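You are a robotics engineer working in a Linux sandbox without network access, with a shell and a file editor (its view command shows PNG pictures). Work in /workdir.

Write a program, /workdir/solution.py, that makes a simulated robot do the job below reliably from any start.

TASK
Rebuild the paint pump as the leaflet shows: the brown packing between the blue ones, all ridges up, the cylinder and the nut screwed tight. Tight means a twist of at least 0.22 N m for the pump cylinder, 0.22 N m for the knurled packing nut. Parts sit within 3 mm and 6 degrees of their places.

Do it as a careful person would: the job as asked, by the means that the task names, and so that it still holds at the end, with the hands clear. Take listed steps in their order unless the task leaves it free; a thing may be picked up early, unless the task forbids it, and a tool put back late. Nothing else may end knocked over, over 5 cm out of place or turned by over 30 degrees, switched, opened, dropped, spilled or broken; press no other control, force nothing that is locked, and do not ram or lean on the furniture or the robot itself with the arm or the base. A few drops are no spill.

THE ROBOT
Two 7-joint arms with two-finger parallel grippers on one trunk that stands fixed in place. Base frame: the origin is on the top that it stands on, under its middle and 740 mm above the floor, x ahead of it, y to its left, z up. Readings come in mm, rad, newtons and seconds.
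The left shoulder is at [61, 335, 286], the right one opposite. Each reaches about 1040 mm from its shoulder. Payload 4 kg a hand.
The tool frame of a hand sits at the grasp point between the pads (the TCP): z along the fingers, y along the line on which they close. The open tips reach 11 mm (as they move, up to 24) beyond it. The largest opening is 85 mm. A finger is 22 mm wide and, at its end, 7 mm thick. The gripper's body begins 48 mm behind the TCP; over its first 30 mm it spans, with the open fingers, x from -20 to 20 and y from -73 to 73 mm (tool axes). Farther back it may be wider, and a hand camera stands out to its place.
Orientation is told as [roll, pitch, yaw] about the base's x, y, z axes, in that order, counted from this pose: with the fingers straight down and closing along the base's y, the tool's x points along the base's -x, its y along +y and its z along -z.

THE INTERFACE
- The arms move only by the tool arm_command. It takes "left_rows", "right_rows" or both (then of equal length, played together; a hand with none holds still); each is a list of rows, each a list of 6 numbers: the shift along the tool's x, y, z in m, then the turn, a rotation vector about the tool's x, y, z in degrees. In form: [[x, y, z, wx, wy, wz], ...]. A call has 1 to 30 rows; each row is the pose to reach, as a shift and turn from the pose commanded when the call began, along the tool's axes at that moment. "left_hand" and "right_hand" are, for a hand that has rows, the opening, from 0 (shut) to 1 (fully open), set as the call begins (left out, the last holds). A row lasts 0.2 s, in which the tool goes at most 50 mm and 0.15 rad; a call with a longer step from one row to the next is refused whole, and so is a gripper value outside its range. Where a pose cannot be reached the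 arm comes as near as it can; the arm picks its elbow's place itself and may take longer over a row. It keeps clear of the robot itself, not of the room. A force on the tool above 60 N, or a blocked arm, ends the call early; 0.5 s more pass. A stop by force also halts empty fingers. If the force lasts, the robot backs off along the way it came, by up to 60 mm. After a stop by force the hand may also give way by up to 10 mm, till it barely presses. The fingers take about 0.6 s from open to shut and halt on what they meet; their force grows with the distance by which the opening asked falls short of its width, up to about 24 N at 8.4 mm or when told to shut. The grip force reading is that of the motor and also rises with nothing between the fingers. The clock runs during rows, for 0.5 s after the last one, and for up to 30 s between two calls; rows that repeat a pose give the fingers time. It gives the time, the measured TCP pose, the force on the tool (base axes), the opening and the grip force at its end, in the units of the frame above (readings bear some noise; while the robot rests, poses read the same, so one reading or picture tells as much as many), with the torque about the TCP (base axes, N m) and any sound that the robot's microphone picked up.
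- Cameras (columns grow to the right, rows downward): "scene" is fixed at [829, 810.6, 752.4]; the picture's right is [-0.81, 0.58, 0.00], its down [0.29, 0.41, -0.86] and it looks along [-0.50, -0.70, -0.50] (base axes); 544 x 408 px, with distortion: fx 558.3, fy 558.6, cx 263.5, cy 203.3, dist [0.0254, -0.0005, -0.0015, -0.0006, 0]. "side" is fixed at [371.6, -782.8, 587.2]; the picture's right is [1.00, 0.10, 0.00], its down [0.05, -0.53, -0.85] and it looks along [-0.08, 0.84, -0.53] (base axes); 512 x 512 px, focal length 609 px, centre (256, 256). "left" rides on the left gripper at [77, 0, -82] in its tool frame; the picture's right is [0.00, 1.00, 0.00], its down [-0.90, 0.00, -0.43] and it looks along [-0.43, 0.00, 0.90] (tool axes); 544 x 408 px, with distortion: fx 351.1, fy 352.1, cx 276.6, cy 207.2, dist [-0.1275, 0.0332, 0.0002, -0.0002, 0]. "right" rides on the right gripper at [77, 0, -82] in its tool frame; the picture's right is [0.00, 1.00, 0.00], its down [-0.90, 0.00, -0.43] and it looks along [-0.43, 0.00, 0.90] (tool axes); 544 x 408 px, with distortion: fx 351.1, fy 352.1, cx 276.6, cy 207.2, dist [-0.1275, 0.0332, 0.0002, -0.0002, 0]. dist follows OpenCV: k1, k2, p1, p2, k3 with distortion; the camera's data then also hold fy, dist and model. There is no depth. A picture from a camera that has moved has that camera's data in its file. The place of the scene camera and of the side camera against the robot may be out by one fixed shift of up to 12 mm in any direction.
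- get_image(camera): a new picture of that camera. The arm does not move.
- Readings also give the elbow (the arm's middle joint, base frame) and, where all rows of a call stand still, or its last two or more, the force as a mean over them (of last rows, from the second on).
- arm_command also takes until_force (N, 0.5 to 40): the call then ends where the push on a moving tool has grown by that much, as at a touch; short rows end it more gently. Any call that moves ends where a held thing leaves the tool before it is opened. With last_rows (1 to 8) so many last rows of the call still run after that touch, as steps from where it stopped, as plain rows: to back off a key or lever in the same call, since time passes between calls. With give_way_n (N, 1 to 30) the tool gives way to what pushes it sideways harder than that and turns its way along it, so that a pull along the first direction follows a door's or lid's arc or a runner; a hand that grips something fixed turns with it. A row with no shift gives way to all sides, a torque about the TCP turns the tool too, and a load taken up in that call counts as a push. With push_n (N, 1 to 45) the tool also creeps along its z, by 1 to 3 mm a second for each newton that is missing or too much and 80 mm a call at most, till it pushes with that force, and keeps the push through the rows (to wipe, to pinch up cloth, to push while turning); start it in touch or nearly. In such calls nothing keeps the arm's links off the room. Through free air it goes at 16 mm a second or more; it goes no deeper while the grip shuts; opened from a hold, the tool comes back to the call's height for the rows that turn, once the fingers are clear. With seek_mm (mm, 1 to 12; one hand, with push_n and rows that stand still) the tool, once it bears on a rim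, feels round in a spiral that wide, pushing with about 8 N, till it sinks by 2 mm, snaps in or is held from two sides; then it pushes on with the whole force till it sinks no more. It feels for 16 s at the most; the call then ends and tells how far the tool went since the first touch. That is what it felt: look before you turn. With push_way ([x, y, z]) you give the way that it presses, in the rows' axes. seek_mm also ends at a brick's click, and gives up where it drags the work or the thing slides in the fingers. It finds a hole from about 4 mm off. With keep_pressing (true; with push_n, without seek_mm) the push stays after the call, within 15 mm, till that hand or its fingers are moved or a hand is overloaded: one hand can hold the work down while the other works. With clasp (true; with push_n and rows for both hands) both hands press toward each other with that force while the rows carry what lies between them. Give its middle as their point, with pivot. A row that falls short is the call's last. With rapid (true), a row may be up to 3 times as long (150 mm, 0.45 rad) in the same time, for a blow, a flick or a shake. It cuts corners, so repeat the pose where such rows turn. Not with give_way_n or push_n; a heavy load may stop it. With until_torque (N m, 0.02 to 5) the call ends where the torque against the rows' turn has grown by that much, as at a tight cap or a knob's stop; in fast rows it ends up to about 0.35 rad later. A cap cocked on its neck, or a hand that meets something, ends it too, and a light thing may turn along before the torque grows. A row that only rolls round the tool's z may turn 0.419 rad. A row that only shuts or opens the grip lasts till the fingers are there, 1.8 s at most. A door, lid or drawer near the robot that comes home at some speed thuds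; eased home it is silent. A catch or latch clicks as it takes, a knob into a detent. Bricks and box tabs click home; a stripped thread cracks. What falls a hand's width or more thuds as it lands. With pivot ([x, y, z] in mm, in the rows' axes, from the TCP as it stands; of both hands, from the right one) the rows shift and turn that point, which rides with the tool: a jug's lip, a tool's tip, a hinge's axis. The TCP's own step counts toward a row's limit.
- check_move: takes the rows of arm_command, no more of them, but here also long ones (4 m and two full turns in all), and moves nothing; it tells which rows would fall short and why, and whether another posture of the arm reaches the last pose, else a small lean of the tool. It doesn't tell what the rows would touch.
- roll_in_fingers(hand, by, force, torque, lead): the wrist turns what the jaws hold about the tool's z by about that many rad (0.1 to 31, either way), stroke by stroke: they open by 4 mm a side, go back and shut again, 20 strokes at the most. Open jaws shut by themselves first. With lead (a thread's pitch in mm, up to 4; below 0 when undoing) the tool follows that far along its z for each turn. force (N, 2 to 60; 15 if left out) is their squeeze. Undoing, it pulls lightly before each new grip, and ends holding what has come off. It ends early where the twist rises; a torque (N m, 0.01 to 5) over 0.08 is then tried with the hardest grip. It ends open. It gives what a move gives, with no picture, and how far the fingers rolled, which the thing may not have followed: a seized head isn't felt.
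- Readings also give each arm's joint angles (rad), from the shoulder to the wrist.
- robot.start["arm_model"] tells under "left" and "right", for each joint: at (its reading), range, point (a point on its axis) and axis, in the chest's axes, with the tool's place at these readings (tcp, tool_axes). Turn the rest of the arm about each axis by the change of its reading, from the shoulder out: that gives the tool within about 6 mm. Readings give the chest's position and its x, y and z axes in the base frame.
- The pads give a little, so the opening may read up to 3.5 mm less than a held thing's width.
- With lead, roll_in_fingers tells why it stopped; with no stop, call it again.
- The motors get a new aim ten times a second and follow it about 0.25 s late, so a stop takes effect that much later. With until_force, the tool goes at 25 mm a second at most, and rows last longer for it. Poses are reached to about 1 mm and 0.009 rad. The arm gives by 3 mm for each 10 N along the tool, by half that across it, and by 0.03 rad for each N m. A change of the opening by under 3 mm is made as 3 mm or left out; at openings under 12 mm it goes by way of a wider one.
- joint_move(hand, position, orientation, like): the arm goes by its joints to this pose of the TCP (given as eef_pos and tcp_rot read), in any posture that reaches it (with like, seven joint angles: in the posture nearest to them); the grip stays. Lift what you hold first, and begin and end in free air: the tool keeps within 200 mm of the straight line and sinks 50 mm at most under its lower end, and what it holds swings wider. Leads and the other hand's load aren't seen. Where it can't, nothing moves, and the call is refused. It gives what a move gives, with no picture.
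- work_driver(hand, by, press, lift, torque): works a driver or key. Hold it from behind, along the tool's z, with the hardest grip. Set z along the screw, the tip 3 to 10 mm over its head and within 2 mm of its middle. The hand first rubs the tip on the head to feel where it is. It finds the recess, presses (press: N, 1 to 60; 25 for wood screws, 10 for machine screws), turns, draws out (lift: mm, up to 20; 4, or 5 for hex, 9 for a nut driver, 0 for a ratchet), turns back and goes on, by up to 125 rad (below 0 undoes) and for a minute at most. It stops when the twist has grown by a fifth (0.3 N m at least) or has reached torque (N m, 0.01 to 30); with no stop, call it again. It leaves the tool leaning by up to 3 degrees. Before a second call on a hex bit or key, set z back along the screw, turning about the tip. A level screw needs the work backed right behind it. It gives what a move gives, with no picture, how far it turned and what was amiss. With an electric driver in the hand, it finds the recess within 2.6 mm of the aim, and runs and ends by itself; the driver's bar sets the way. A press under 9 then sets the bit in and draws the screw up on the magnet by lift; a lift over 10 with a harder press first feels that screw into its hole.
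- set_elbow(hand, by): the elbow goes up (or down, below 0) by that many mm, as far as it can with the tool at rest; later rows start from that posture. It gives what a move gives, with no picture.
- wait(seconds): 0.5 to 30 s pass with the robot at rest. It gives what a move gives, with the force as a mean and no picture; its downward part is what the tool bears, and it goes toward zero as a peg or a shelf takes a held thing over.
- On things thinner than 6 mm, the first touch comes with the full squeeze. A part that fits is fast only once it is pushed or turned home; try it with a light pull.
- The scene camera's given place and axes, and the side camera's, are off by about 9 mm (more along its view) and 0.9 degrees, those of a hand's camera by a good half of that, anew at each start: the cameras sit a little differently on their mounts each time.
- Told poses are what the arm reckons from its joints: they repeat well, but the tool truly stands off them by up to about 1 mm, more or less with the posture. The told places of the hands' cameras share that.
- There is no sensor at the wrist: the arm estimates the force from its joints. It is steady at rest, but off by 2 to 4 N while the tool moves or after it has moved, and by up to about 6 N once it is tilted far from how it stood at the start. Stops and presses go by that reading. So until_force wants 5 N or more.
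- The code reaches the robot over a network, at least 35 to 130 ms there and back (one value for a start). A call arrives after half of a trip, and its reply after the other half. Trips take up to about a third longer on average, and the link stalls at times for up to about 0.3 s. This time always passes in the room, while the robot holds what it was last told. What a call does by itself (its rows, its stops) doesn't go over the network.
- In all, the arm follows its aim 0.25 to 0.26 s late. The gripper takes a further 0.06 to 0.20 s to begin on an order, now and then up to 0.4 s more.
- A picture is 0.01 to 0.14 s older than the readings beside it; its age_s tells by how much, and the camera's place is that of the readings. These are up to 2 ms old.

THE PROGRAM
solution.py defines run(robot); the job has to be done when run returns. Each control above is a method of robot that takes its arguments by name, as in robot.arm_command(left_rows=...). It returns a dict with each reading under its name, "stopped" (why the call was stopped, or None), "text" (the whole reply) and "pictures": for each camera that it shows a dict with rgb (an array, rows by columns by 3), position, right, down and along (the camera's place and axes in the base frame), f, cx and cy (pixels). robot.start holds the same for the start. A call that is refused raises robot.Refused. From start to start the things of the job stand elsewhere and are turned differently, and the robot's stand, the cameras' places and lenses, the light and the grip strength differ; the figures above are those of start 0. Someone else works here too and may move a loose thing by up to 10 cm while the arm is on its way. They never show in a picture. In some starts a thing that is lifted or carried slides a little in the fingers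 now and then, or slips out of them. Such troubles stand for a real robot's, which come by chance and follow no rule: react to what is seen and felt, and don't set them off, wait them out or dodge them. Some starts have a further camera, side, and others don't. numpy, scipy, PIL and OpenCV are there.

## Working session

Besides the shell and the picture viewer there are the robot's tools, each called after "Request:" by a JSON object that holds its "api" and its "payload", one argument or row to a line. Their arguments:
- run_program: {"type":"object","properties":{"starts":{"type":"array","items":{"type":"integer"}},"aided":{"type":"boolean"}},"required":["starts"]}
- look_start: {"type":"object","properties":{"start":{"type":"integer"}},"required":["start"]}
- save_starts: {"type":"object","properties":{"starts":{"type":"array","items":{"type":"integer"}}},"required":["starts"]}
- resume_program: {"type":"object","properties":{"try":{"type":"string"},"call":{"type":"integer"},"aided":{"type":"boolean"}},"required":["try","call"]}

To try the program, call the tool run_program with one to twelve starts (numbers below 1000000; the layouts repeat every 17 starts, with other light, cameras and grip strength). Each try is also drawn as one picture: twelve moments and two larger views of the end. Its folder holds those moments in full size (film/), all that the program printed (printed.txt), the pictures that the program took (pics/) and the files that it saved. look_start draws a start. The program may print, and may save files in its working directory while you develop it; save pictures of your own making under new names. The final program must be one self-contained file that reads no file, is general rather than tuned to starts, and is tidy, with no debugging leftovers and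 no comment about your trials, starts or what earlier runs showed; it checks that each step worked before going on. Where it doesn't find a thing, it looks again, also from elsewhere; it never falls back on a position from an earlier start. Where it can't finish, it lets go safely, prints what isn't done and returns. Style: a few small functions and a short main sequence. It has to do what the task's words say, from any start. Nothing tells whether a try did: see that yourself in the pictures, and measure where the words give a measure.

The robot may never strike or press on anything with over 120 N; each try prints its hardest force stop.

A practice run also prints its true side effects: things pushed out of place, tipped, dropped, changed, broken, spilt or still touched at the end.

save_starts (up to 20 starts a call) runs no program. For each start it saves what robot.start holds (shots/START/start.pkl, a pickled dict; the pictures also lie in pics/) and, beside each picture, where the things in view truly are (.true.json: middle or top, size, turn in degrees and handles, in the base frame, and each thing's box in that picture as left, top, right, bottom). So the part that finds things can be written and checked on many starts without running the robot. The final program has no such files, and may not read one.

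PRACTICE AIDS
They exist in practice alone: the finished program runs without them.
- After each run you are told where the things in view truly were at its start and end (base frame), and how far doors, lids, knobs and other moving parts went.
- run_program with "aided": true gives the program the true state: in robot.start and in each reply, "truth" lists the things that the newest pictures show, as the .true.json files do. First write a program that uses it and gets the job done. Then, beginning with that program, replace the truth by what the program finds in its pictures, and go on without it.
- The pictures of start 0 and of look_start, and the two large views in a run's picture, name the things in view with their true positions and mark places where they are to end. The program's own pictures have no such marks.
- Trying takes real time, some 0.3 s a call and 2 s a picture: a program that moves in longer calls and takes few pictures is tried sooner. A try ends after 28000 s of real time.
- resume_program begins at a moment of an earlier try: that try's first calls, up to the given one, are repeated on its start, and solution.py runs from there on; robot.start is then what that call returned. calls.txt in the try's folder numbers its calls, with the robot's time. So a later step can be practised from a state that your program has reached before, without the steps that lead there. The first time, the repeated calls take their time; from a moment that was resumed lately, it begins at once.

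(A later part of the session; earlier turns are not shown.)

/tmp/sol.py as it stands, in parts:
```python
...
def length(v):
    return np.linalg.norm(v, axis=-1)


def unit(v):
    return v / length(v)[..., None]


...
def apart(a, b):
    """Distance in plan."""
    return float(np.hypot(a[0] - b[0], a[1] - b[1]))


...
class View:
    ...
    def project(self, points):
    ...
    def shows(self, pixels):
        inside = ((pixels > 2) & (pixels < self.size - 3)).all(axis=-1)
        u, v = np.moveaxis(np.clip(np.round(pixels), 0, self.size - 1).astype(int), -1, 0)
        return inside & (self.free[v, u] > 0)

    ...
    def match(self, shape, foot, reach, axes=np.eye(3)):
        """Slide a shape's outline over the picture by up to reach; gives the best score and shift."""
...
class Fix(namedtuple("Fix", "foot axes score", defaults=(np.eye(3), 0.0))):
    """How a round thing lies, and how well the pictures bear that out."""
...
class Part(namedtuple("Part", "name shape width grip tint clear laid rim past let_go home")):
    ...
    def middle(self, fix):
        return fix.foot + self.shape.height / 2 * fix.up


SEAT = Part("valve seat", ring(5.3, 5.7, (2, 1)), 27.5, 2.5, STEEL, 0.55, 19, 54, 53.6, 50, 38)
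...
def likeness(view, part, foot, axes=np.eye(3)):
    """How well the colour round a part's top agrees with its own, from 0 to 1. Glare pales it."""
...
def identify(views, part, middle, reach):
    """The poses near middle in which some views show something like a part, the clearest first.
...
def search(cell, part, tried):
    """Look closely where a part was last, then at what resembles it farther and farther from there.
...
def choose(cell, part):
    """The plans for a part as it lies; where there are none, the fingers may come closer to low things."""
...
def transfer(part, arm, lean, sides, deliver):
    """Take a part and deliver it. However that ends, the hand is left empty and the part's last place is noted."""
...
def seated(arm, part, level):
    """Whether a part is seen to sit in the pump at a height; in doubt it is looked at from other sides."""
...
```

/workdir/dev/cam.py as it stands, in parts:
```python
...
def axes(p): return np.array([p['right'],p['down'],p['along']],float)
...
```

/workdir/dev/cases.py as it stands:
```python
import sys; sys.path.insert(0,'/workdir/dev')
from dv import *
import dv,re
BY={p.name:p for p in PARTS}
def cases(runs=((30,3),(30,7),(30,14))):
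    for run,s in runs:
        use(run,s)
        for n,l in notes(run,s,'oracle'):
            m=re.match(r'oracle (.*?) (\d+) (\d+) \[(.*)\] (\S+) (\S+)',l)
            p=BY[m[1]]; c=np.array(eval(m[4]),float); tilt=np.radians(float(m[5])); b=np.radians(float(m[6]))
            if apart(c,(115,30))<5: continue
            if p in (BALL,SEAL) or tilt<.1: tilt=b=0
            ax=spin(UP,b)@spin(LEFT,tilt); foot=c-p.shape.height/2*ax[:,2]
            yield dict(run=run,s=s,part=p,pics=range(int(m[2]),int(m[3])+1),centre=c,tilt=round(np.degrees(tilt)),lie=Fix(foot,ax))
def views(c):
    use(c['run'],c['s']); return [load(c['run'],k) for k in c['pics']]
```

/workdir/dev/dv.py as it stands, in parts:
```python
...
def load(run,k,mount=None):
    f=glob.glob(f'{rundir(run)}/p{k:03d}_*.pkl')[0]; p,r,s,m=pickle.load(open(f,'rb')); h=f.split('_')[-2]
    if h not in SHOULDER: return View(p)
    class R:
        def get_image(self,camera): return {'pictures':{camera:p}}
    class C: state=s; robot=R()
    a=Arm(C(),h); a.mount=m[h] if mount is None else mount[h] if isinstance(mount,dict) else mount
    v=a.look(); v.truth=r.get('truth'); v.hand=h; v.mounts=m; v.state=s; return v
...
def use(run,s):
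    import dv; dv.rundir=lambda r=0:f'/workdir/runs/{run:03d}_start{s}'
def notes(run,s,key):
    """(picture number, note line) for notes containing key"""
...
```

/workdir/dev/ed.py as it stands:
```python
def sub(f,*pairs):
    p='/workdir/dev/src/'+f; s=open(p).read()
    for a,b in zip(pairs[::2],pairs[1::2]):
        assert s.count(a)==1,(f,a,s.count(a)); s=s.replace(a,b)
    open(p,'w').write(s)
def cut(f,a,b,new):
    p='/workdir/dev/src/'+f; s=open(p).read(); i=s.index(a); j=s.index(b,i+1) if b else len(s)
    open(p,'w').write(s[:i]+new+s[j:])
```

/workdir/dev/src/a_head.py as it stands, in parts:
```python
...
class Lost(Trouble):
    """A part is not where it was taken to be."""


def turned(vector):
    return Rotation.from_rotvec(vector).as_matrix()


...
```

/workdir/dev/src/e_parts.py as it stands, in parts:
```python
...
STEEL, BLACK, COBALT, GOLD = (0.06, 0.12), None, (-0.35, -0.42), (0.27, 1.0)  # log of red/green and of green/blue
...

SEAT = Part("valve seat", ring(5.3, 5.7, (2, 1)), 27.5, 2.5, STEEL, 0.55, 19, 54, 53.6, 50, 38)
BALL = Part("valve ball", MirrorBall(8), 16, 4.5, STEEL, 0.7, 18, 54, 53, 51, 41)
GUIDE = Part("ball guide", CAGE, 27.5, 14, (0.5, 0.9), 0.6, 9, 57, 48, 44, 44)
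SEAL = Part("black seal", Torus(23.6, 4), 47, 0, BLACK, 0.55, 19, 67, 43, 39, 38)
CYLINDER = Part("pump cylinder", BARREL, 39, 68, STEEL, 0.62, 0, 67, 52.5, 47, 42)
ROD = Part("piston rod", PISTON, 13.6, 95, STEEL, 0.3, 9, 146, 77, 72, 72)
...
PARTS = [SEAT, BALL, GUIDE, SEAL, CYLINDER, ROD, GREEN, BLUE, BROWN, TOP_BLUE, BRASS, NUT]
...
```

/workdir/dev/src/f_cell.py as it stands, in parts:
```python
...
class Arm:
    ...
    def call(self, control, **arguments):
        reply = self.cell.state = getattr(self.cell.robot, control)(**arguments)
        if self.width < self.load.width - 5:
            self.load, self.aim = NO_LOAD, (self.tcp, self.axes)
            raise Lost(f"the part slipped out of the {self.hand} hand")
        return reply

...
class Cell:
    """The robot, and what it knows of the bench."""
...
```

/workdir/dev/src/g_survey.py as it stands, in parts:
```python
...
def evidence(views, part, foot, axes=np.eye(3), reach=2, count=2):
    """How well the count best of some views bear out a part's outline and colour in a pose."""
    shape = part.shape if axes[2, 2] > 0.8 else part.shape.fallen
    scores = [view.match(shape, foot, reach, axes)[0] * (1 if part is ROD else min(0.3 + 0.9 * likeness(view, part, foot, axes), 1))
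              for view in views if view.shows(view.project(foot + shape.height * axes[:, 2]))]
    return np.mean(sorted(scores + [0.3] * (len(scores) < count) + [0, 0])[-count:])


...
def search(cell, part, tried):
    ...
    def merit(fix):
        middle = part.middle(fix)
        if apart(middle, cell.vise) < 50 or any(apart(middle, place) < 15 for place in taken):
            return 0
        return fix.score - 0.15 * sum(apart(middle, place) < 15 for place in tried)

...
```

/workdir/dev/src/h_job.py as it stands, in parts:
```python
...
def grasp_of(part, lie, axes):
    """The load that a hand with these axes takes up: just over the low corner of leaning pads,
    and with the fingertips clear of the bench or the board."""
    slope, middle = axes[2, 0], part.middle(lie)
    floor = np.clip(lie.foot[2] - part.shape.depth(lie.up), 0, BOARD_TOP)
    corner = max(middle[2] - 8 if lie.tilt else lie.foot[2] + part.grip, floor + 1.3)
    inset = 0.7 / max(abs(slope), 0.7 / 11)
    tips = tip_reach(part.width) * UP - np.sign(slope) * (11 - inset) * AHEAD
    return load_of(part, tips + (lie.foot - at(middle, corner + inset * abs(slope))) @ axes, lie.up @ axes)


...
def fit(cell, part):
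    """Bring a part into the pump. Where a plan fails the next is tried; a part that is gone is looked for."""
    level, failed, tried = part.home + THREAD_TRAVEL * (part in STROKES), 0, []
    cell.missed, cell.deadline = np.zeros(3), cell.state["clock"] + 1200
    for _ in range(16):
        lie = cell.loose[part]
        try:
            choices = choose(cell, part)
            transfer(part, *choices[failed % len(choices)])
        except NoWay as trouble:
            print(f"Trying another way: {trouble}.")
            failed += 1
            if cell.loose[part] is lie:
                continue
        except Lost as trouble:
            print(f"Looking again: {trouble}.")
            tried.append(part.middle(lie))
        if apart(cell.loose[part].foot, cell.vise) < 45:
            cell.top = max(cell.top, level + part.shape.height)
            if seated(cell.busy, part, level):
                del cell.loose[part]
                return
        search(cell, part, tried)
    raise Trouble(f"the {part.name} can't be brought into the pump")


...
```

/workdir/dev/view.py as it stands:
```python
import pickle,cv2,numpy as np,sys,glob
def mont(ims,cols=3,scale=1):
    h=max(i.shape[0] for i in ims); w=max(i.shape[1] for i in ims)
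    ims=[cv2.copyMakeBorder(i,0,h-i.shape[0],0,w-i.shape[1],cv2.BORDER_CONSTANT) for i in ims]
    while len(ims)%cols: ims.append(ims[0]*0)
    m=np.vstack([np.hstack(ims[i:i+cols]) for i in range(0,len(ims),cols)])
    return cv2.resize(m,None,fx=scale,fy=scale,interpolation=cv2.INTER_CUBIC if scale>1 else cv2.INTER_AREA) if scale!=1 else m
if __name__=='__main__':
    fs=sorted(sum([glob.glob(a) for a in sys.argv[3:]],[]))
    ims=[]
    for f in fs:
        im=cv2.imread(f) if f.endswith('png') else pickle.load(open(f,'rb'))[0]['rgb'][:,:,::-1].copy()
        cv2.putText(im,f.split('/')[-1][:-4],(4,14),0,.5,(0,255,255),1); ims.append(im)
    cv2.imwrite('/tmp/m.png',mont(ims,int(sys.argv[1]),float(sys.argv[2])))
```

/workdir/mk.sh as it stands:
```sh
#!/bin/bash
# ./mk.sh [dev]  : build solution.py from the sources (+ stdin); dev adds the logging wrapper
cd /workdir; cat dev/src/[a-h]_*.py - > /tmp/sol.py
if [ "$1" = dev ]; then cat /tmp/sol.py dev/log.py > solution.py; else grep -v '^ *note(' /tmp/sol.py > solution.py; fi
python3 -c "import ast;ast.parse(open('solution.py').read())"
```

View /workdir/pics/t1.png

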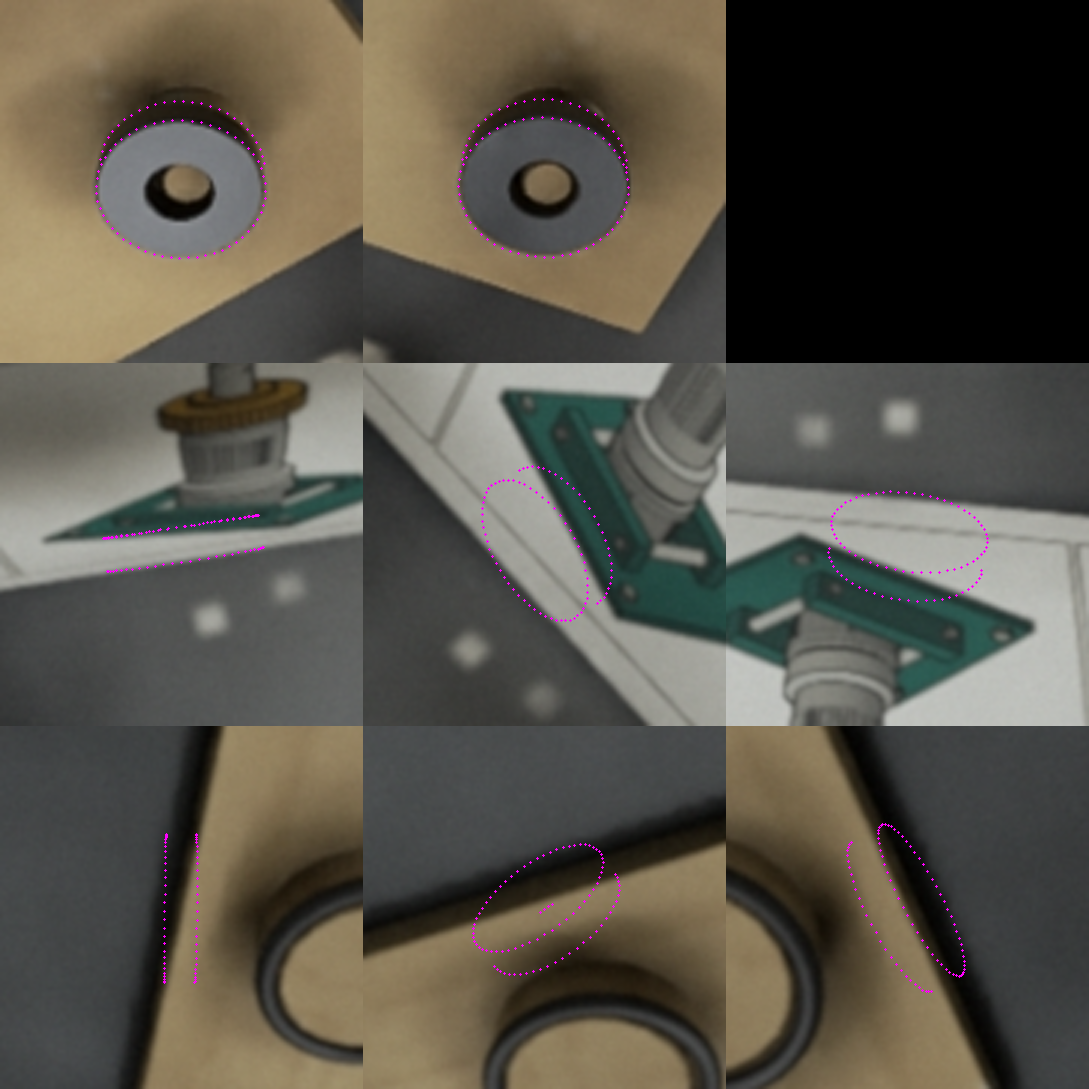

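```bash
cd /workdir && cat > /tmp/t.py <<'E'
import sys,glob,pickle,numpy as np,collections
seen=collections.OrderedDict()
for d in sorted(glob.glob('/workdir/runs/03[01]_*')+glob.glob('/workdir/runs/02[89]_*')):
    for f in sorted(glob.glob(d+'/p*_.pkl'))[::2]:
        p,r,st,m=pickle.load(open(f,'rb'))
        for t in r.get('truth') or []:
            if t.get('tilt') and 8<t['tilt']<172 and t['centre'][2]<45 and any(k in t['name'] for k in('seat','gland','n packing','e packing','seal')):
                seen.setdefault((d[-12:],t['name'],tuple((np.array(t['centre'])/8).round().astype(int))),(t['centre'],t['tilt']))
for k,v in seen.items(): print(k[0],k[1],v)
E
python3 /tmp/t.py; sed -n 30,45p runs/032_start37/calls.txt | cut -c1-200; ls runs/032_start37 | grep -v pkl; ls dev
```

```text
/028_start11 valve seat ([217.0, -279.0, 8.0], 22)
/030_start14 valve seat ([254.0, -27.0, 14.0], 90)
s/030_start7 green gland ([206.0, -415.0, 13.0], 90)
s/030_start7 green gland ([197.0, -447.0, 13.0], 90)
s/031_start0 valve seat ([178.0, -98.0, 8.0], 158)
s/031_start0 black seal ([118.0, -92.0, 43.0], 72)
s/031_start0 black seal ([120.0, -91.0, 41.0], 71)
s/031_start3 valve seat ([150.0, -216.0, 17.0], 23)
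s/031_start3 valve seat ([226.0, -203.0, 8.0], 20)
s/031_start3 brass gland ([437.0, -483.0, 10.0], 32)
s/031_start9 blue packing ([397.0, -512.0, 8.0], 154)
30 86.8 s get_image
31 90.6 s joint_move
32 90.7 s get_image
33 93.5 s arm_command
34 95.6 s joint_move
35 95.7 s get_image
36 97.2 s arm_command
37 97.3 s get_image
38 99.2 s arm_command
39 100.9 s arm_command
40 102.5 s arm_command
41 104.3 s arm_command
42 106.2 s arm_command
43 107.2 s joint_move
44 107.3 s get_image
45 111.1 s joint_move
calls.txt
film
film.png
log.txt
pics
printed.txt
solution.py
cam.py
cases.py
dv.py
ed.py
kin.py
lay.py
lib0.py
log.py
m1.py
m2.py
m3.py
m4.py
m5.py
m6.py
m7.py
meas.py
old
plan0.py
ridge.py
src
story.py
tblock.py
tfalse.py
tid.py
tplan.py
tr.py
tright.py
view.py
x_drop.py
x_tumble.py
```

```bash
cd /workdir && cat > solution.py <<'E'
import numpy as np
def run(robot):
    def cmd(rows,w=None):
        k={} if w is None else dict(left_hand=w/85)
        r=robot.arm_command(left_rows=rows,**k)
        print(w,rows[-1][:3],r['left_eef_pos'],r['left_gripper_width'],r['left_finger_force'],r['left_force'],r['stopped'],r['clock']); return r
    Z=[0,0,0,0,0,0]
    for k in range(6):
        r=cmd([Z]*3,26)
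        r=cmd([Z]*2,0)
        if r['left_gripper_width']<20: return
        cmd([Z]*3,40.5)
        cmd([[0,0,-.0004,0,0,0]]*2)
E
```

```text
(no output)
```

Request:
{"api": "resume_program", "payload": {
  "try": "032_start37",
  "call": 38
}}

```text
start 37: the program ran to its end; ended at 102 s after 2 calls; force stops 0; side effects: pm seat is still touched; picture: runs/033_start37/film.png
truly, at the start (base frame, mm): valve seat middle [135.0, -234.0, 22.0], turned -39.0 degrees; valve ball middle [80.0, -190.0, 26.0], turned -39.0 degrees; ball guide middle [26.0, -146.0, 21.0], turned -39.0 degrees; black seal middle [158.0, -166.0, 21.0], turned -39.0 degrees; piston rod middle [89.0, -108.0, 70.0], turned -39.0 degrees; green gland middle [412.0, -603.0, 22.0], turned -38.0 degrees; blue packing middle [352.0, -468.0, 21.0], turned -38.0 degrees; brown packing middle [361.0, -563.0, 21.0], turned -38.0 degrees; blue packing middle [404.0, -508.0, 21.0], turned -38.0 degrees; brass gland middle [455.0, -548.0, 23.0], turned -38.0 degrees; pump cylinder middle [313.0, -151.0, 52.0], turned -28.0 degrees; knurled packing nut middle [518.0, -347.0, 13.0], turned -62.0 degrees; packing board middle [382.0, -536.0, 11.0], turned -38.0 degrees; leaflet middle [427.0, -31.0, 133.0], turned -50.0 degrees
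truly, at the end (base frame, mm): valve seat middle [134.0, -236.0, 22.0], turned -39.0 degrees; valve ball middle [80.0, -190.0, 26.0], turned -39.0 degrees; black seal middle [158.0, -166.0, 21.0], turned -39.0 degrees; piston rod middle [89.0, -108.0, 70.0], turned -39.0 degrees; green gland middle [412.0, -603.0, 22.0], turned -38.0 degrees; blue packing middle [352.0, -468.0, 21.0], turned -38.0 degrees; brown packing middle [361.0, -563.0, 21.0], turned -38.0 degrees; blue packing middle [404.0, -508.0, 21.0], turned -38.0 degrees; brass gland middle [455.0, -548.0, 23.0], turned -38.0 degrees; pump cylinder middle [313.0, -151.0, 52.0], turned -28.0 degrees; knurled packing nut middle [518.0, -347.0, 13.0], turned -62.0 degrees; valve parts board middle [102.0, -163.0, 15.0], turned -39.0 degrees; leaflet middle [427.0, -31.0, 133.0], turned -50.0 degrees; packing board middle [382.0, -536.0, 11.0], turned -38.0 degrees
26 [0, 0, 0] [131.6, -235.5, 46.8] 26.0 0.4 [-0.5, 0.0, 1.9] None 100.6
0 [0, 0, 0] [131.9, -236.0, 48.4] 0.0 24.0 [-0.5, -0.7, 4.5] None 102.2
```

```bash
cd /workdir && cat > solution.py <<'E'
import numpy as np
def run(robot):
    def cmd(rows,w=None,**k):
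        if w is not None: k['left_hand']=w/85
        r=robot.arm_command(left_rows=rows,**k)
        print(w,rows[-1][:3],r['left_eef_pos'],r['left_gripper_width'],r['left_finger_force'],r['left_force'],bool(r['stopped']),r['clock']); return r
    Z=[0,0,0,0,0,0]
    cmd([[0,0,.003,0,0,0]]*2)
    for k in range(7):
        r=cmd([Z]*3,26)
        r=cmd([Z]*2,0)
        if r['left_gripper_width']<20: break
        cmd([Z]*3,40.5)
        cmd([[0,0,-.0006,0,0,0]]*2)
    cmd([Z]*3,40.5)
    cmd([[0,0,-.015,0,0,0]]*2)
    cmd([Z]*3,16)
    cmd([[0,0,.001*k,0,0,0] for k in range(1,20)],until_force=5)
    for k in range(3): cmd([[0,0,-.0008,0,0,0]]*3)
E
```

```text
(no output)
```

Request:
{"api": "resume_program", "payload": {
  "try": "032_start37",
  "call": 38
}}

```text
start 37: the program ran to its end; ended at 131 s after 22 calls; force stops 0; side effects: pm valve board is still touched; picture: runs/034_start37/film.png
truly, at the start (base frame, mm): valve seat middle [135.0, -234.0, 22.0], turned -39.0 degrees; valve ball middle [80.0, -190.0, 26.0], turned -39.0 degrees; ball guide middle [26.0, -146.0, 21.0], turned -39.0 degrees; black seal middle [158.0, -166.0, 21.0], turned -39.0 degrees; piston rod middle [89.0, -108.0, 70.0], turned -39.0 degrees; green gland middle [412.0, -603.0, 22.0], turned -38.0 degrees; blue packing middle [352.0, -468.0, 21.0], turned -38.0 degrees; brown packing middle [361.0, -563.0, 21.0], turned -38.0 degrees; blue packing middle [404.0, -508.0, 21.0], turned -38.0 degrees; brass gland middle [455.0, -548.0, 23.0], turned -38.0 degrees; pump cylinder middle [313.0, -151.0, 52.0], turned -28.0 degrees; knurled packing nut middle [518.0, -347.0, 13.0], turned -62.0 degrees; packing board middle [382.0, -536.0, 11.0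], turned -38.0 degrees; leaflet middle [427.0, -31.0, 133.0], turned -50.0 degrees
truly, at the end (base frame, mm): valve seat middle [135.0, -234.0, 22.0], turned 15.0 degrees; valve ball middle [84.0, -207.0, 26.0], turned -39.0 degrees; ball guide middle [30.0, -161.0, 21.0], turned -40.0 degrees; black seal middle [162.0, -183.0, 21.0], turned -40.0 degrees; piston rod middle [94.0, -124.0, 70.0], turned -39.0 degrees; green gland middle [412.0, -603.0, 22.0], turned -38.0 degrees; blue packing middle [352.0, -468.0, 21.0], turned -38.0 degrees; brown packing middle [361.0, -563.0, 21.0], turned -38.0 degrees; blue packing middle [404.0, -508.0, 21.0], turned -38.0 degrees; brass gland middle [455.0, -548.0, 23.0], turned -38.0 degrees; pump cylinder middle [313.0, -151.0, 52.0], turned -28.0 degrees; knurled packing nut middle [518.0, -347.0, 13.0], turned -62.0 degrees; valve parts board middle [106.0, -180.0, 15.0], turned -40.0 degrees; leaflet middle [427.0, -31.0, 133.0], turned -50.0 degrees; packing board middle [382.0, -536.0, 11.0], turned -38.0 degrees
None [0, 0, 0.003] [131.5, -235.3, 43.0] 40.9 0.1 [-1.9, -0.3, 0.3] False 100.2
26 [0, 0, 0] [131.3, -235.7, 43.5] 27.7 18.5 [-2.1, -0.1, -0.1] False 101.6
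0 [0, 0, 0] [131.3, -235.7, 43.5] 27.7 33.1 [-2.2, -0.3, -0.1] False 102.8
40.5 [0, 0, 0] [131.3, -235.7, 43.4] 40.3 0.2 [-2.3, -0.3, -0.3] False 104.2
None [0, 0, -0.0006] [131.3, -235.7, 43.5] 40.3 0.2 [-2.2, -0.4, -0.3] False 105.2
26 [0, 0, 0] [131.3, -235.7, 43.4] 27.7 18.7 [-2.3, -0.2, -0.2] False 106.8
0 [0, 0, 0] [131.3, -235.7, 43.4] 27.7 32.6 [-2.3, -0.3, -0.1] False 108.0
40.5 [0, 0, 0] [131.3, -235.7, 43.4] 40.3 0.0 [-2.2, -0.3, -0.3] False 109.4
None [0, 0, -0.0006] [131.4, -235.6, 44.5] 40.3 0.1 [-1.4, -1.2, -0.4] False 110.4
26 [0, 0, 0] [131.4, -235.6, 44.5] 27.7 18.0 [-1.4, -1.3, -0.3] False 111.8
0 [0, 0, 0] [131.4, -235.5, 44.5] 27.7 33.6 [-1.3, -1.3, -0.2] False 113.0
40.5 [0, 0, 0] [131.3, -235.5, 44.4] 40.3 0.0 [-1.3, -1.2, -0.4] False 114.4
None [0, 0, -0.0006] [131.4, -235.6, 45.2] 40.3 0.1 [-1.1, -1.1, -0.8] False 115.4
26 [0, 0, 0] [131.7, -234.7, 45.7] 26.0 0.7 [-0.6, 1.4, 1.3] True 117.5
0 [0, 0, 0] [131.7, -234.7, 45.7] 5.9 33.0 [0.3, -0.6, 0.2] False 118.9
40.5 [0, 0, 0] [131.7, -234.7, 45.7] 40.9 0.0 [0.4, -0.6, 0.3] False 120.5
None [0, 0, -0.015] [133.3, -233.9, 60.4] 40.9 0.1 [-0.5, -0.7, -0.6] False 121.5
16 [0, 0, 0] [133.4, -234.0, 60.4] 16.0 0.0 [-0.5, -0.8, -0.6] False 123.1
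None [0, 0, 0.019] [131.8, -234.2, 43.0] 16.0 0.0 [-0.5, 0.4, 3.3] False 127.5
None [0, 0, -0.0008] [131.6, -234.0, 42.9] 15.7 0.1 [-0.7, 1.0, 3.3] False 128.7
None [0, 0, -0.0008] [131.6, -234.0, 43.0] 16.0 0.0 [-0.9, 0.0, 1.1] False 129.9
None [0, 0, -0.0008] [132.4, -234.7, 43.6] 16.0 0.0 [-1.3, -0.2, -0.4] False 131.2
```

```bash
cd /workdir && grep -h -E '# (lowered|inspect|inhand) valve seat' runs/02[89]_*/log.txt runs/032*/log.txt | cut -c1-120 | awk '{print}' | sort -k2,2 -s | sed 's/valve seat//' | column -c 200
```

```text
bash: column: command not found
```

```bash
cd /workdir && grep -h -E '# (lowered|inspect) valve seat' runs/02[89]_*/log.txt runs/032*/log.txt | cut -c1-120 | sed 's/valve seat//' | paste - - | cut -c1-160
```

```text
   # lowered  [-0.28 -0.61 51.9 ] [0. 0. 0.]	   # inspect  [0.18 0.24 0.  ] 0.78 0.88
   # lowered  [ 0.06 -0.29 52.3 ] [0. 0. 0.]	   # inspect  [ 0.15 -0.09  0.  ] 0.84 0.93
   # lowered  [-0.12 -0.05 55.62] [0. 0. 0.]	   # lowered  [ 0.58 -0.43 58.57] [0. 0. 0.]
   # lowered  [ 4.42 -2.84 56.16] [1.1 0.  0. ]	   # lowered  [ 0.69  1.05 58.97] [0.55 0.95 0.  ]
   # lowered  [-0.11  0.67 58.75] [-0.55  0.95  0.  ]	   # lowered  [-1.38 -0.01 59.13] [-1.1  0.   0. ]
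   # lowered  [ 0.39 -1.09 59.05] [-0.55 -0.95  0.  ]	   # lowered  [ 1.63 -2.55 58.53] [ 0.55 -0.95  0.  ]
   # lowered  [ 2.01 -0.1  59.24] [2.2 0.  0. ]	   # lowered  [ 1.53  1.99 59.23] [1.56 1.56 0.  ]
   # lowered  [ 0.61  1.97 59.32] [0.  2.2 0. ]	   # lowered  [-1.67  1.39 59.33] [-1.56  1.56  0.  ]
   # lowered  [-2.47 -0.11 59.13] [-2.2  0.   0. ]	   # lowered  [-1.27 -1.91 59.23] [-1.56 -1.56  0.  ]
   # lowered  [ 2.1  -2.99 58.14] [-0.  -2.2  0. ]	   # lowered  [ 3.55 -3.35 56.72] [ 1.56 -1.56  0.  ]
   # lowered  [ 0.24 -0.44 52.01] [0. 0. 0.]	   # inspect  [ 0.57 -0.29  0.  ] 0.8 0.74
   # lowered  [ 0.01  0.41 51.6 ] [0. 0. 0.]	   # inspect  [0.45 0.04 0.  ] 0.83 0.94
   # lowered  [ 0.02 -0.16 51.7 ] [0. 0. 0.]	   # inspect  [-0.28 -0.52  0.  ] 0.8 0.84
   # lowered  [-0.13 -0.63 51.91] [0. 0. 0.]	   # inspect  [ 0.4  -0.02  0.  ] 0.8 0.77
   # lowered  [ 0.36  0.09 51.8 ] [0. 0. 0.]	   # inspect  [0.41 0.09 0.  ] 0.82 0.93
   # lowered  [-1.   -0.48 52.4 ] [0. 0. 0.]	   # inspect  [-0.7   0.51  0.  ] 0.84 0.72
   # lowered  [-0.14  0.02 52.5 ] [0. 0. 0.]	   # inspect  [-0.1  -0.08  0.  ] 0.87 0.72
   # lowered  [-0.53  0.51 51.3 ] [0. 0. 0.]	   # inspect  [0.26 0.1  0.  ] 0.88 0.99
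   # lowered  [ 0.13  0.03 52.  ] [0. 0. 0.]	   # inspect  [ 0.38 -0.43  0.  ] 0.86 0.91
   # lowered  [ 0.25  0.71 52.1 ] [0. 0. 0.]	   # inspect  [-0.04  0.11  0.  ] 0.81 0.9
   # lowered  [-0.14 -0.18 52.21] [0. 0. 0.]	   # inspect  [0.7  0.58 0.  ] 0.77 0.78
   # lowered  [ 0.2  -0.07 51.6 ] [0. 0. 0.]	   # inspect  [ 1.09 -0.31  0.  ] 0.81 0.92
   # lowered  [ 0.03 -0.04 51.5 ] [0. 0. 0.]	   # inspect  [0.54 0.28 0.  ] 0.84 0.94
   # lowered  [-0.89 -0.51 51.9 ] [0. 0. 0.]	   # inspect  [0.16 0.07 0.  ] 0.87 0.93
   # lowered  [ 0.09 -0.19 52.2 ] [0. 0. 0.]	   # inspect  [0.05 0.51 0.  ] 0.81 0.98
   # lowered  [-0.19 -0.16 51.8 ] [0. 0. 0.]	   # inspect  [ 0.7  -0.26  0.  ] 0.76 0.89
   # lowered  [-0.04 -0.   52.2 ] [0. 0. 0.]	   # inspect  [ 0.39 -0.02  0.  ] 0.83 0.95
   # lowered  [ 0.2  -0.17 52.  ] [0. 0. 0.]	   # inspect  [-0.43 -0.52  0.  ] 0.95 0.85
   # lowered  [-0.12 -0.47 52.1 ] [0. 0. 0.]	   # inspect  [ 0.08 -0.05  0.  ] 0.94 0.87
   # lowered  [-0.29  0.07 51.8 ] [0. 0. 0.]	   # inspect  [0.75 0.07 0.  ] 0.73 0.98
   # lowered  [-0.13  0.02 51.5 ] [0. 0. 0.]	   # inspect  [-0.57 -0.15  0.  ] 0.9 0.6
```

```bash
cd /workdir && cat > /tmp/t.py <<'E'
import glob,re,collections,numpy as np
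R=collections.defaultdict(list)
for f in sorted(glob.glob('runs/02[89]_*/log.txt')+glob.glob('runs/03[012]_*/log.txt')):
    part=None; prev=None; spots=0
    for l in open(f):
        if l.startswith('   # fit'): part=l[9:l.index(' after')]
        if l.startswith('   # spot'): spots=1; z=float(re.search(r'\[([^\]]*)\]',l)[1].split()[2])
        m=re.search(r'arm_c . \[(.*?)\] \[(.*?)\] w (\S+) (\S+)',l)
        if m and part:
            cur=(eval(m[1])[2],eval(m[2])[1],float(m[3]),float(m[4]))
            if spots and prev and cur[2]<prev[2]-6:
                R[part+(' floor' if z<12 and part not in('ball guide','piston rod','pump cylinder','packing nut') else '')].append(f'{cur[0]-prev[0]:+.1f}/{cur[2]:.0f}'+('L' if abs(cur[1])>.05 else '')); spots=0
            prev=cur
for k,v in R.items(): print(k,' '.join(v))
E
python3 /tmp/t.py
```

```text
valve seat +0.1/28 +1.1/28 +0.0/27L +0.2/28L +0.1/27 +0.2/28 -0.2/28L -0.2/27 +0.2/28L +0.1/28 +0.3/28 -0.1/28 +0.7/28 +0.2/28L +0.2/27L +0.2/28 +0.4/28 +0.2/28L +0.1/28L +0.0/27L +0.0/28L +0.0/27 +0.1/28 +1.6/0L +0.5/28L +0.0/27 +0.1/27 +0.5/0 +0.0/28 +2.7/0L -210.2/40L +0.0/27 +0.0/28 -0.1/27 -0.1/28L
valve ball +0.1/16 +0.1/16 +0.9/16 +0.2/16 +0.2/16 +0.3/16L +0.1/16 -0.2/16L +0.0/16L +0.0/16 +0.0/16 +0.2/16 +0.3/16L +0.0/16L -0.2/16 +0.0/16 +0.0/16L +0.0/16L +0.1/16L +0.2/16 +0.2/16L +0.2/16L +0.0/16 +0.1/16 +0.0/16 -0.1/16 +0.0/16 +0.0/16 +0.1/16 +0.3/16L
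ball guide -0.1/28 +0.2/28L -0.2/28L +0.1/28 +1.2/28 +0.1/28L +0.1/27L +0.1/27L +0.0/28L +0.1/27L +0.2/27L +0.1/28 +0.2/28L +0.1/27L +0.1/27 +0.1/28L +0.1/28L -0.1/27L -0.1/27L +0.2/27L +0.2/27 +0.0/27L +0.0/28L +0.0/27L +0.1/28L -0.1/27L +0.0/27L +0.1/27L +0.2/28L +0.2/28 +0.1/27L +0.1/28L +0.1/28 -0.2/28 +0.4/28 +0.4/28 -0.1/27L +0.1/28 +0.2/27 +0.0/27L
black seal +0.0/47 +0.0/47 +0.1/47 -0.1/47 +0.2/47 +0.0/47 +0.0/47 +0.1/46 +0.1/47 +0.3/48 +0.6/48L +0.1/47 +0.3/47 +0.0/47 +0.4/46 -0.1/46 +0.2/47 +0.2/47 +0.2/47 +0.1/47 +0.3/47 +0.3/47 -0.2/48 +0.2/47 +0.1/47 +0.3/47 +0.1/47 +0.1/47 +0.1/48 +0.2/46
pump cylinder +0.1/39L +0.2/39 +0.1/38 +0.2/38 +0.1/38 +0.0/39 +0.1/39 +0.2/39 +0.2/38 +0.3/39 +0.2/39 +0.2/38 +0.0/39 +0.1/38 +0.9/38 +0.0/38 -99.2/52 +0.3/38L +0.0/38L +0.2/38 +0.2/39L +0.2/39 +0.3/39L +0.2/38L +0.1/39 +0.1/38 +0.0/39L +0.2/38 +0.1/38L +0.2/39L +0.0/38 +0.1/39L +0.2/38L +0.0/39L +0.1/38 +0.2/39 -0.1/39 +0.0/38L -0.1/38 +0.5/38L +0.1/38L +0.2/38 +0.0/39L +0.2/38 +0.1/39 +0.1/38 +0.1/38 +0.1/39
piston rod +0.2/14 +0.3/14L +0.1/14 +0.0/14 +0.2/14 +0.0/14 +0.0/14 -0.1/14 +0.3/14 +0.0/14L +0.2/14L -0.1/14 -0.1/14 +0.0/13 +0.2/14 +0.2/14L +0.0/14L +0.2/14L +0.2/14 -0.1/14L +0.0/14L +0.1/14 +0.1/14 +0.2/14 +0.0/14 +0.0/14L +0.0/14L +0.1/14 +0.0/14 +0.1/14 +0.2/14 +0.2/14 +0.0/14 +0.0/14 +0.2/14 +0.0/14
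green gland +0.3/28 -0.1/28L -0.1/28 +0.0/28L +0.0/28 +0.1/28 +0.0/28 +0.9/27 -0.3/28 +0.2/28 -0.2/27 +1.1/28 +0.0/28 +0.1/28 +0.1/28 +0.1/28L -0.1/28L +0.1/27L +0.0/27L -0.2/27 +0.1/28 +0.1/27 -0.1/28 +0.2/28 +0.2/28 -0.1/28 +0.0/28 +0.1/28 +0.0/28
lower blue packing -0.1/28 -0.2/27 +0.1/28 +0.2/28 +0.0/28 +0.2/28 +0.0/28 +0.0/28 -0.1/28 +0.0/28 +0.2/28 +0.0/28 -0.1/28 +0.0/28 -0.1/28 -0.1/27L +0.2/28L +0.2/28 +0.1/28 +0.0/28 +0.0/28 +0.0/28 +0.0/28 +0.2/28 +0.1/28 +0.0/27 +0.0/28
brown packing +0.0/27 +0.0/27 +0.0/28 -0.1/28 +0.0/27 +0.0/28 +0.0/27 +0.0/27 -0.1/27 +0.0/27 +0.0/28 +0.0/27 +0.0/28 -0.1/28 +0.0/28 +0.0/28L +0.0/28L +0.0/28 +0.0/27 +0.0/28 +0.1/28 +0.1/28 +0.0/28 +0.0/28 -0.1/28 +0.0/28 +0.0/28
upper blue packing +0.2/28 +0.0/27L +0.0/28 +0.1/27 +0.1/27 +0.0/28 +0.1/28 +0.0/28 +0.1/28 +0.1/28 +0.1/28 +0.1/28 +0.1/28 +0.0/28 +0.0/28 +0.0/27L +0.0/27L -0.1/27 +0.0/28 +0.0/28 +0.0/28 +0.1/28 +0.0/28 +0.0/28 +0.1/28 +0.2/27 +0.2/28
brass gland +0.1/28 +0.2/27 +0.1/28 +0.2/28 +0.0/28 -0.2/28 -0.1/28 +0.1/27 -0.1/28 +0.1/28 +0.1/28 -0.2/28 -0.1/28 -0.1/28 +0.0/28 +0.0/27L +0.0/28L +0.2/28 +0.1/28 -10.0/40L -2.9/41L +4.9/40L +0.1/32L +0.1/28 +0.1/28L +0.2/28 +0.1/28 +0.0/28 +0.0/28 +0.4/27 +0.1/28
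packing nut +0.2/48L +0.0/49L -0.1/50 -0.1/50 +0.2/50 +0.1/49L +0.2/49L -0.3/50L +0.1/49L +0.0/50 +0.2/48 +0.0/50 +0.1/49 +0.2/49 +0.3/50 +0.1/49L +0.1/49 +0.0/50 +0.0/49L +0.1/50L +0.3/50L +0.1/50 +0.1/50L +0.0/50L +0.0/50L +0.2/49 +0.0/50L +0.0/50 +0.0/50L +0.3/50L +0.1/48L +0.1/50L +0.1/50L +0.1/48L +0.2/48L +0.1/50L +0.1/48L +0.0/48L +0.0/50L +0.2/50L +0.2/49L -0.1/48L -0.1/48L +0.2/50 -0.1/48L +0.2/49L +0.0/50 +1.1/48 +0.4/50 -0.2/48
valve seat floor +0.2/27L -0.5/0L +0.1/27L +0.0/27 -0.1/27L +3.5/0L +0.1/28L +0.1/27 +0.0/28 +0.2/27 +0.2/28 -1.7/41
brass gland floor +0.2/27 -0.1/27L +0.2/28L +0.0/27L +0.0/28L -17.3/40 -6.4/41 -104.7/40 +0.0/28
valve ball floor +0.1/16 +0.0/16 +0.1/16 +26.6/29L +0.0/0L +0.7/29L +0.5/0L +0.1/0L +0.0/0L +0.0/0L -35.5/30L +0.0/0L
black seal floor +0.2/47 +0.3/47 +0.0/46
green gland floor +0.0/27L +0.0/27L +0.0/28L +0.2/27 -10.7/40 +0.0/0L -0.1/40 -0.1/0L +0.0/28
lower blue packing floor +0.0/27L +0.0/27L +47.3/41L +0.0/27 +0.0/27L +0.9/27 -1.4/27L -0.1/27
brown packing floor +0.0/27L +0.0/28L +0.0/27L +0.0/28L -41.4/40L -0.1/27
upper blue packing floor +0.0/27L +0.1/27L +0.0/27L +0.1/27L -0.1/28L +0.2/28L +0.1/27L +0.1/27
```

```bash
cd /workdir && cat dev/ed.py; cat > /tmp/t5.py <<'E'
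import sys; sys.path.insert(0,'/workdir/dev')
from cases import *
import dv,re
def report(tag,p,vs,mid):
    fs=identify(vs,p,mid,30)
    out=[]
    for f in fs:
        if len(out)<2 and all(apart(p.middle(f),p.middle(g))>5 or abs(f.tilt-g.tilt)>.5 for g in out): out.append(f)
    for f in out:
        sh=p.shape if f.up[2]>.8 else p.shape.fallen
        print(tag,p.middle(f).round(),f.tilt,round(f.score,2),' '.join(f'{v.match(sh,f.foot,0,f.axes)[0]:.2f}/{likeness(v,p,f.foot,f.axes):.1f}@{abs(unit(v.eye-f.foot)@f.up):.2f}' for v in vs),flush=True)
if sys.argv[1]=='0':
    use(32,37)
    for n,l in notes(32,37,'close'):
        m=re.match(r'close valve seat \[(.*?)\] (\S+) (\d)',l); k=int(m[3])
        if k and n in (35,38,42,50,53,55,68,71,74,95,98,105,109,113,124): report(f'false {n}',SEAT,[load(32,j) for j in range(n-k+1,n+1)],np.array(m[1].split(),float))
else:
    for c in cases():
        p=c['part']
        if p is SEAT or (p.shape.height<8 and 60<c['tilt']<120):
            vs=[v for v in views(c) if length(v.eye-c['centre'])<200+p.shape.height/2][-3:]
            report(f"true {p.name[-5:]} {c['centre']} t{c['tilt']}",p,vs,c['centre'])
E
(python3 /tmp/t5.py 0 > /tmp/o0 &  python3 /tmp/t5.py 1 > /tmp/o1; wait); cat /tmp/o0 /tmp/o1
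```

```text
def sub(f,*pairs):
    p='/workdir/dev/src/'+f; s=open(p).read()
    for a,b in zip(pairs[::2],pairs[1::2]):
        assert s.count(a)==1,(f,a,s.count(a)); s=s.replace(a,b)
    open(p,'w').write(s)
def cut(f,a,b,new):
    p='/workdir/dev/src/'+f; s=open(p).read(); i=s.index(a); j=s.index(b,i+1) if b else len(s)
    open(p,'w').write(s[:i]+new+s[j:])
false 35 [ 401. -143.   14.] 1.33 0.46 0.73/0.9@0.00 0.30/0.9@0.53 0.34/0.9@0.52
false 35 [ 422. -151.   43.] 1.62 0.36 0.39/0.6@0.26 0.40/0.7@0.38 0.36/0.8@0.36
false 38 [ 214. -158.   12.] 1.74 0.65 0.92/0.9@0.00 0.35/0.8@0.39 0.67/0.9@0.03
false 38 [ 193. -141.   15.] 1.46 0.47 0.93/0.5@0.00 0.34/0.6@0.41 0.66/0.4@0.07
false 42 [ 187. -137.   14.] 1.63 0.64 0.31/0.7@0.47 0.79/0.9@0.07 0.85/0.9@0.01
false 42 [ 196. -143.   16.] 1.49 0.56 0.33/0.6@0.44 0.84/0.6@0.03 0.79/0.7@0.06
false 50 [ 186. -135.   11.] 1.84 0.5 0.48/0.6@0.33 0.95/1.0@0.00 0.17/0.8@0.49
false 50 [ 185. -137.   13.] 1.31 0.38 0.18/0.6@0.77 0.24/0.7@0.44 0.77/0.9@0.00
false 53 [ 160. -117.   14.] 1.4 0.43 0.78/0.9@0.00 0.21/0.7@0.47 0.33/0.9@0.23
false 53 [ 159. -140.   15.] 1.58 0.38 0.31/0.7@0.35 0.60/0.6@0.00 0.44/0.6@0.11
false 55 [ 84. -55.  14.] 1.39 0.41 0.74/0.9@0.00 0.19/0.7@0.54
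false 55 [ 64. -66.  30.] 1.57 0.37 0.13/0.8@0.44 0.68/0.8@0.00
false 68 [ 266. -294.   11.] 1.61 0.53 0.93/0.9@0.00 0.44/0.7@0.22 0.36/0.5@0.33
false 68 [ 222. -326.   11.] 1.44 0.32 0.10/0.8@0.38 0.75/0.8@0.00 0.15/0.4@0.41
false 71 [ 147. -152.   11.] 1.3 0.4 0.44/0.6@0.63 0.47/0.7@0.60 0.43/0.8@0.05
false 71 [ 157. -145.   12.] 1.49 0.39 0.30/0.7@0.54 0.34/0.7@0.32 0.56/0.9@0.02
false 74 [ 267. -205.   14.] 1.74 0.4 0.46/0.9@0.01 0.62/0.9@0.00 0.11/0.9@0.43
false 74 [ 260. -244.   10.] 1.74 0.38 0.70/0.8@0.04 0.31/0.9@0.23 0.12/0.7@0.50
false 95 [ 446. -168.   24.] 1.4 0.38 0.86/0.9@0.01 0.14/0.8@0.16 0.15/0.9@0.23
false 95 [ 448. -163.   15.] 1.75 0.32 0.86/0.9@0.00 0.07/0.8@0.17 0.01/0.9@0.20
false 98 [ 312. -121.   53.] 1.51 0.37 0.57/1.0@0.00 0.27/0.7@0.05 0.27/0.8@0.37
false 98 [364. -90.  17.] 1.53 0.33 0.19/1.0@0.60 0.44/0.7@0.28 0.39/0.9@0.21
false 105 [311. -23.  28.] 1.27 0.56 0.49/1.0@0.84 0.61/1.0@0.02 0.59/1.0@0.05
false 105 [315. -18.  16.] 0.0 0.38 0.42/0.8@0.77 0.23/0.9@0.95 0.31/0.9@0.91
false 109 [334. -59.  51.] 1.54 0.32 0.18/1.0@0.07 0.49/1.0@0.03
false 109 [356. -45.  54.] 1.48 0.3 0.47/1.0@0.11 0.13/1.0@0.25
false 113 [ 456. -214.   12.] 1.71 0.5 0.92/1.0@0.03 0.30/1.0@0.39
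false 113 [ 449. -206.   10.] 1.43 0.5 0.91/1.0@0.01 0.29/1.0@0.41
false 124 [ 198. -146.   12.] 1.53 0.42 0.19/0.9@0.36 0.80/0.9@0.01 0.29/0.7@0.48
false 124 [ 186. -144.   12.] 1.6 0.4 0.31/0.7@0.37 0.84/0.6@0.00 0.27/0.5@0.47
true  seat [ 72. 114.   3.] t180 [ 72. 114.   4.] 0.0 0.77 0.66/0.8@0.97 0.58/0.9@1.00 0.88/0.9@1.00
true  seat [ 72. 114.   3.] t180 [ 94. 136.   2.] 0.0 0.27 0.23/0.9@0.99 0.21/0.9@0.99 0.20/0.9@0.98
true  seat [ 41. 141.   3.] t0 [ 41. 141.   6.] 0.0 0.66 0.90/0.9@1.00 0.61/0.8@0.97
true  seat [ 41. 141.   3.] t0 [ 33. 149.  11.] 1.53 0.28 0.15/0.9@0.15 0.40/0.8@0.00
true  seat [ 27. 155.   3.] t0 [ 27. 155.   3.] 0.0 0.88 0.89/0.7@0.90 0.79/1.0@0.90 0.85/0.9@0.90
true  seat [ 27. 155.   3.] t0 [ 21. 165.  13.] 1.54 0.31 0.34/0.8@0.01 0.28/0.9@0.36 0.31/0.9@0.02
true  seat [256. -56.   3.] t0 [256. -56.   3.] 0.0 0.85 0.68/0.8@0.91 0.87/1.0@0.91 0.89/0.7@0.91
true  seat [256. -56.   3.] t0 [262. -55.   3.] 0.0 0.47 0.50/0.8@0.92 0.31/0.9@0.90 0.42/0.8@0.91
true gland [ 206. -415.   13.] t90 [ 206. -416.   15.] 1.51 0.49 0.67/0.8@0.00 0.56/0.7@0.27
true gland [ 206. -415.   13.] t90 [ 211. -413.    2.] 0.0 0.24 0.21/0.3@0.98 0.25/0.3@0.97
true gland [ 197. -447.   13.] t90 [ 197. -447.   16.] 1.48 0.49 0.69/0.8@0.02 0.54/0.7@0.33
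true gland [ 197. -447.   13.] t90 [ 201. -445.    1.] 0.0 0.25 0.22/0.3@0.98 0.29/0.3@0.97
true  seat [254. -27.  14.] t90 [254. -28.  14.] 1.56 0.6 0.74/0.7@0.23 0.60/0.7@0.11 0.68/0.7@0.35
true  seat [254. -27.  14.] t90 [249. -26.   5.] 0.0 0.35 0.35/0.7@0.98 0.23/0.7@0.91 0.36/0.6@0.91
true  seat [259. -19.   3.] t0 [259. -20.   2.] 0.0 0.84 0.67/0.6@0.98 0.89/0.8@0.91 0.91/0.8@0.91
true  seat [259. -19.   3.] t0 [271. -18.  12.] 1.58 0.25 0.19/0.7@0.26 0.37/0.7@0.03 0.23/0.7@0.39
```

```bash
cd /workdir && cat > /tmp/e.py <<'E'
import sys; sys.path.insert(0,'/workdir/dev')
from ed import *
sub('a_head.py','''    """A part is not where it was taken to be."""
''','''    """A part is not where it was taken to be."""


class Slipped(Trouble):
    """A part has left the fingers."""
''')
sub('f_cell.py','raise Lost(f"the part slipped','raise Slipped(f"the part slipped')
sub('h_job.py','''        except Lost as trouble:
            print(f"Looking again: {trouble}.")
            tried.append(part.middle(lie))
''','''        except (Lost, Slipped) as trouble:
            print(f"Looking again: {trouble}.")
            if isinstance(trouble, Lost):
                tried.append(part.middle(lie))
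''','floor + 1.3)','floor + 0.5)')
sub('e_parts.py','27.5, 2.5, STEEL, 0.55, 19, 54, 53.6, 50, 38)','27.5, 0.3, STEEL, 0.55, 19, 54, 55.5, 52, 38)','47, 0, BLACK','47, -1, BLACK')
sub('g_survey.py','fix.score - 0.15 * sum','fix.score - 0.1 * sum')
cut('g_survey.py','    shape = part.shape if axes[2, 2] > 0.8','    return np.mean(sorted(scores','''    def score(view):
        outline = view.match(part.shape if axes[2, 2] > 0.8 else part.shape.fallen, foot, reach, axes)[0]
        if part is SEAT:  # seen edge on, it looks like any grey strip
            outline = min(outline, 0.45 + 1.2 * abs(unit(view.eye - foot) @ axes[:, 2]))
        return outline if part is ROD else outline * min(0.3 + 0.9 * likeness(view, part, foot, axes), 1)

    scores = [score(view) for view in views if view.shows(view.project(foot + part.shape.height * axes[:, 2]))]
''')
E
python3 /tmp/e.py && grep -n "Lost" dev/src/*.py dev/x_*.py; ls runs/032_start37/cell_*; cat > dev/x_resume.py <<'E'

def restore(robot,path):
    import pickle
    d=pickle.load(open(path,'rb')); cell=Cell(robot); N={p.name:p for p in PARTS}
    cell.vise,cell.back,cell.leaflet,cell.top=d['vise'],d['back'],d['leaflet'],d['top']
    cell.laid={N[k]:v for k,v in d['laid'].items()}; cell.loose={N[k]:Fix(*v) for k,v in d['loose'].items()}
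    cell.busy=cell.arms[d['busy']]
    for h,(m,p) in d['arms'].items(): cell.arms[h].mount,cell.arms[h].pump=m,p
    return cell
E
```

```text
dev/src/a_head.py:26:class Lost(Trouble):
dev/src/h_job.py:105:    raise Lost(f"no hand can take the {part.name} where it seems to lie")
dev/src/h_job.py:114:        raise Lost(f"the {part.name} is not where it was")
dev/src/h_job.py:131:        raise (NoWay if short > 3 else Lost)(f"the fingers missed the {part.name}")
dev/src/h_job.py:245:        except (Lost, Slipped) as trouble:
dev/src/h_job.py:247:            if isinstance(trouble, Lost):
dev/x_drop.py:16:    raise Lost('dropped on purpose')
runs/032_start37/cell_00_32.pkl
```

```bash
cd /workdir && sed -i "s/raise Lost('dropped/raise Slipped('dropped/" dev/x_drop.py && sed -i "s/def restore(robot,path):/def restore(robot,data):/; s/pickle.load(open(path,'rb'))/pickle.loads(data)/" dev/x_resume.py && cat > dev/mkres.sh <<'E'
#!/bin/bash
# mkres.sh CELLPKL < code : dev build that can restore a cell
cd /workdir; (cat dev/x_resume.py; python3 -c "print('_DATA='+repr(open('$1','rb').read()))"; cat -) | ./mk.sh dev
E
chmod +x dev/mkres.sh; cat > /tmp/x.py <<'E'
def run(robot):
    cell=restore(robot,_DATA)
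    _,lean,sides,_=plan=choose(cell,SEAT)[0]; arm=plan[0]
    arm.pump=arm.pump+_OFF
    transfer(SEAT,*plan)
    arm.pump=arm.pump-_OFF
    print(seated(arm,SEAT,38))
E
(cat /tmp/x.py; echo '_OFF=np.array([2.0,0,0])') | dev/mkres.sh runs/032_start37/cell_00_32.pkl
```

```text
(no output)
```

Request:
{"api": "resume_program", "payload": {
  "try": "032_start37",
  "call": 32,
  "aided": true
}}

```text
start 37: the program ran to its end; ended at 116 s after 19 calls; force stops 0; side effects: none; picture: runs/035_start37/film.png
truly, at the start (base frame, mm): valve seat middle [135.0, -234.0, 22.0], turned -39.0 degrees; valve ball middle [80.0, -190.0, 26.0], turned -39.0 degrees; ball guide middle [26.0, -146.0, 21.0], turned -39.0 degrees; black seal middle [158.0, -166.0, 21.0], turned -39.0 degrees; piston rod middle [89.0, -108.0, 70.0], turned -39.0 degrees; green gland middle [412.0, -603.0, 22.0], turned -38.0 degrees; blue packing middle [352.0, -468.0, 21.0], turned -38.0 degrees; brown packing middle [361.0, -563.0, 21.0], turned -38.0 degrees; blue packing middle [404.0, -508.0, 21.0], turned -38.0 degrees; brass gland middle [455.0, -548.0, 23.0], turned -38.0 degrees; pump cylinder middle [313.0, -151.0, 52.0], turned -28.0 degrees; knurled packing nut middle [518.0, -347.0, 13.0], turned -62.0 degrees; packing board middle [382.0, -536.0, 11.0], turned -38.0 degrees; leaflet middle [427.0, -31.0, 133.0], turned -50.0 degrees
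truly, at the end (base frame, mm): valve seat middle [294.0, -315.0, 41.0], turned -12.0 degrees; valve ball middle [80.0, -190.0, 26.0], turned -39.0 degrees; ball guide middle [26.0, -146.0, 21.0], turned -39.0 degrees; black seal middle [158.0, -166.0, 21.0], turned -39.0 degrees; piston rod middle [89.0, -108.0, 70.0], turned -39.0 degrees; green gland middle [412.0, -603.0, 22.0], turned -38.0 degrees; blue packing middle [352.0, -468.0, 21.0], turned -38.0 degrees; brown packing middle [361.0, -563.0, 21.0], turned -38.0 degrees; blue packing middle [404.0, -508.0, 21.0], turned -38.0 degrees; brass gland middle [455.0, -548.0, 23.0], turned -38.0 degrees; pump cylinder middle [313.0, -151.0, 52.0], turned -28.0 degrees; knurled packing nut middle [518.0, -347.0, 13.0], turned -62.0 degrees; packing board middle [382.0, -536.0, 11.0], turned -38.0 degrees; valve parts board middle [102.0, -163.0, 15.0], turned -39.0 degrees; leaflet middle [427.0, -31.0, 133.0], turned -50.0 degrees
True
```

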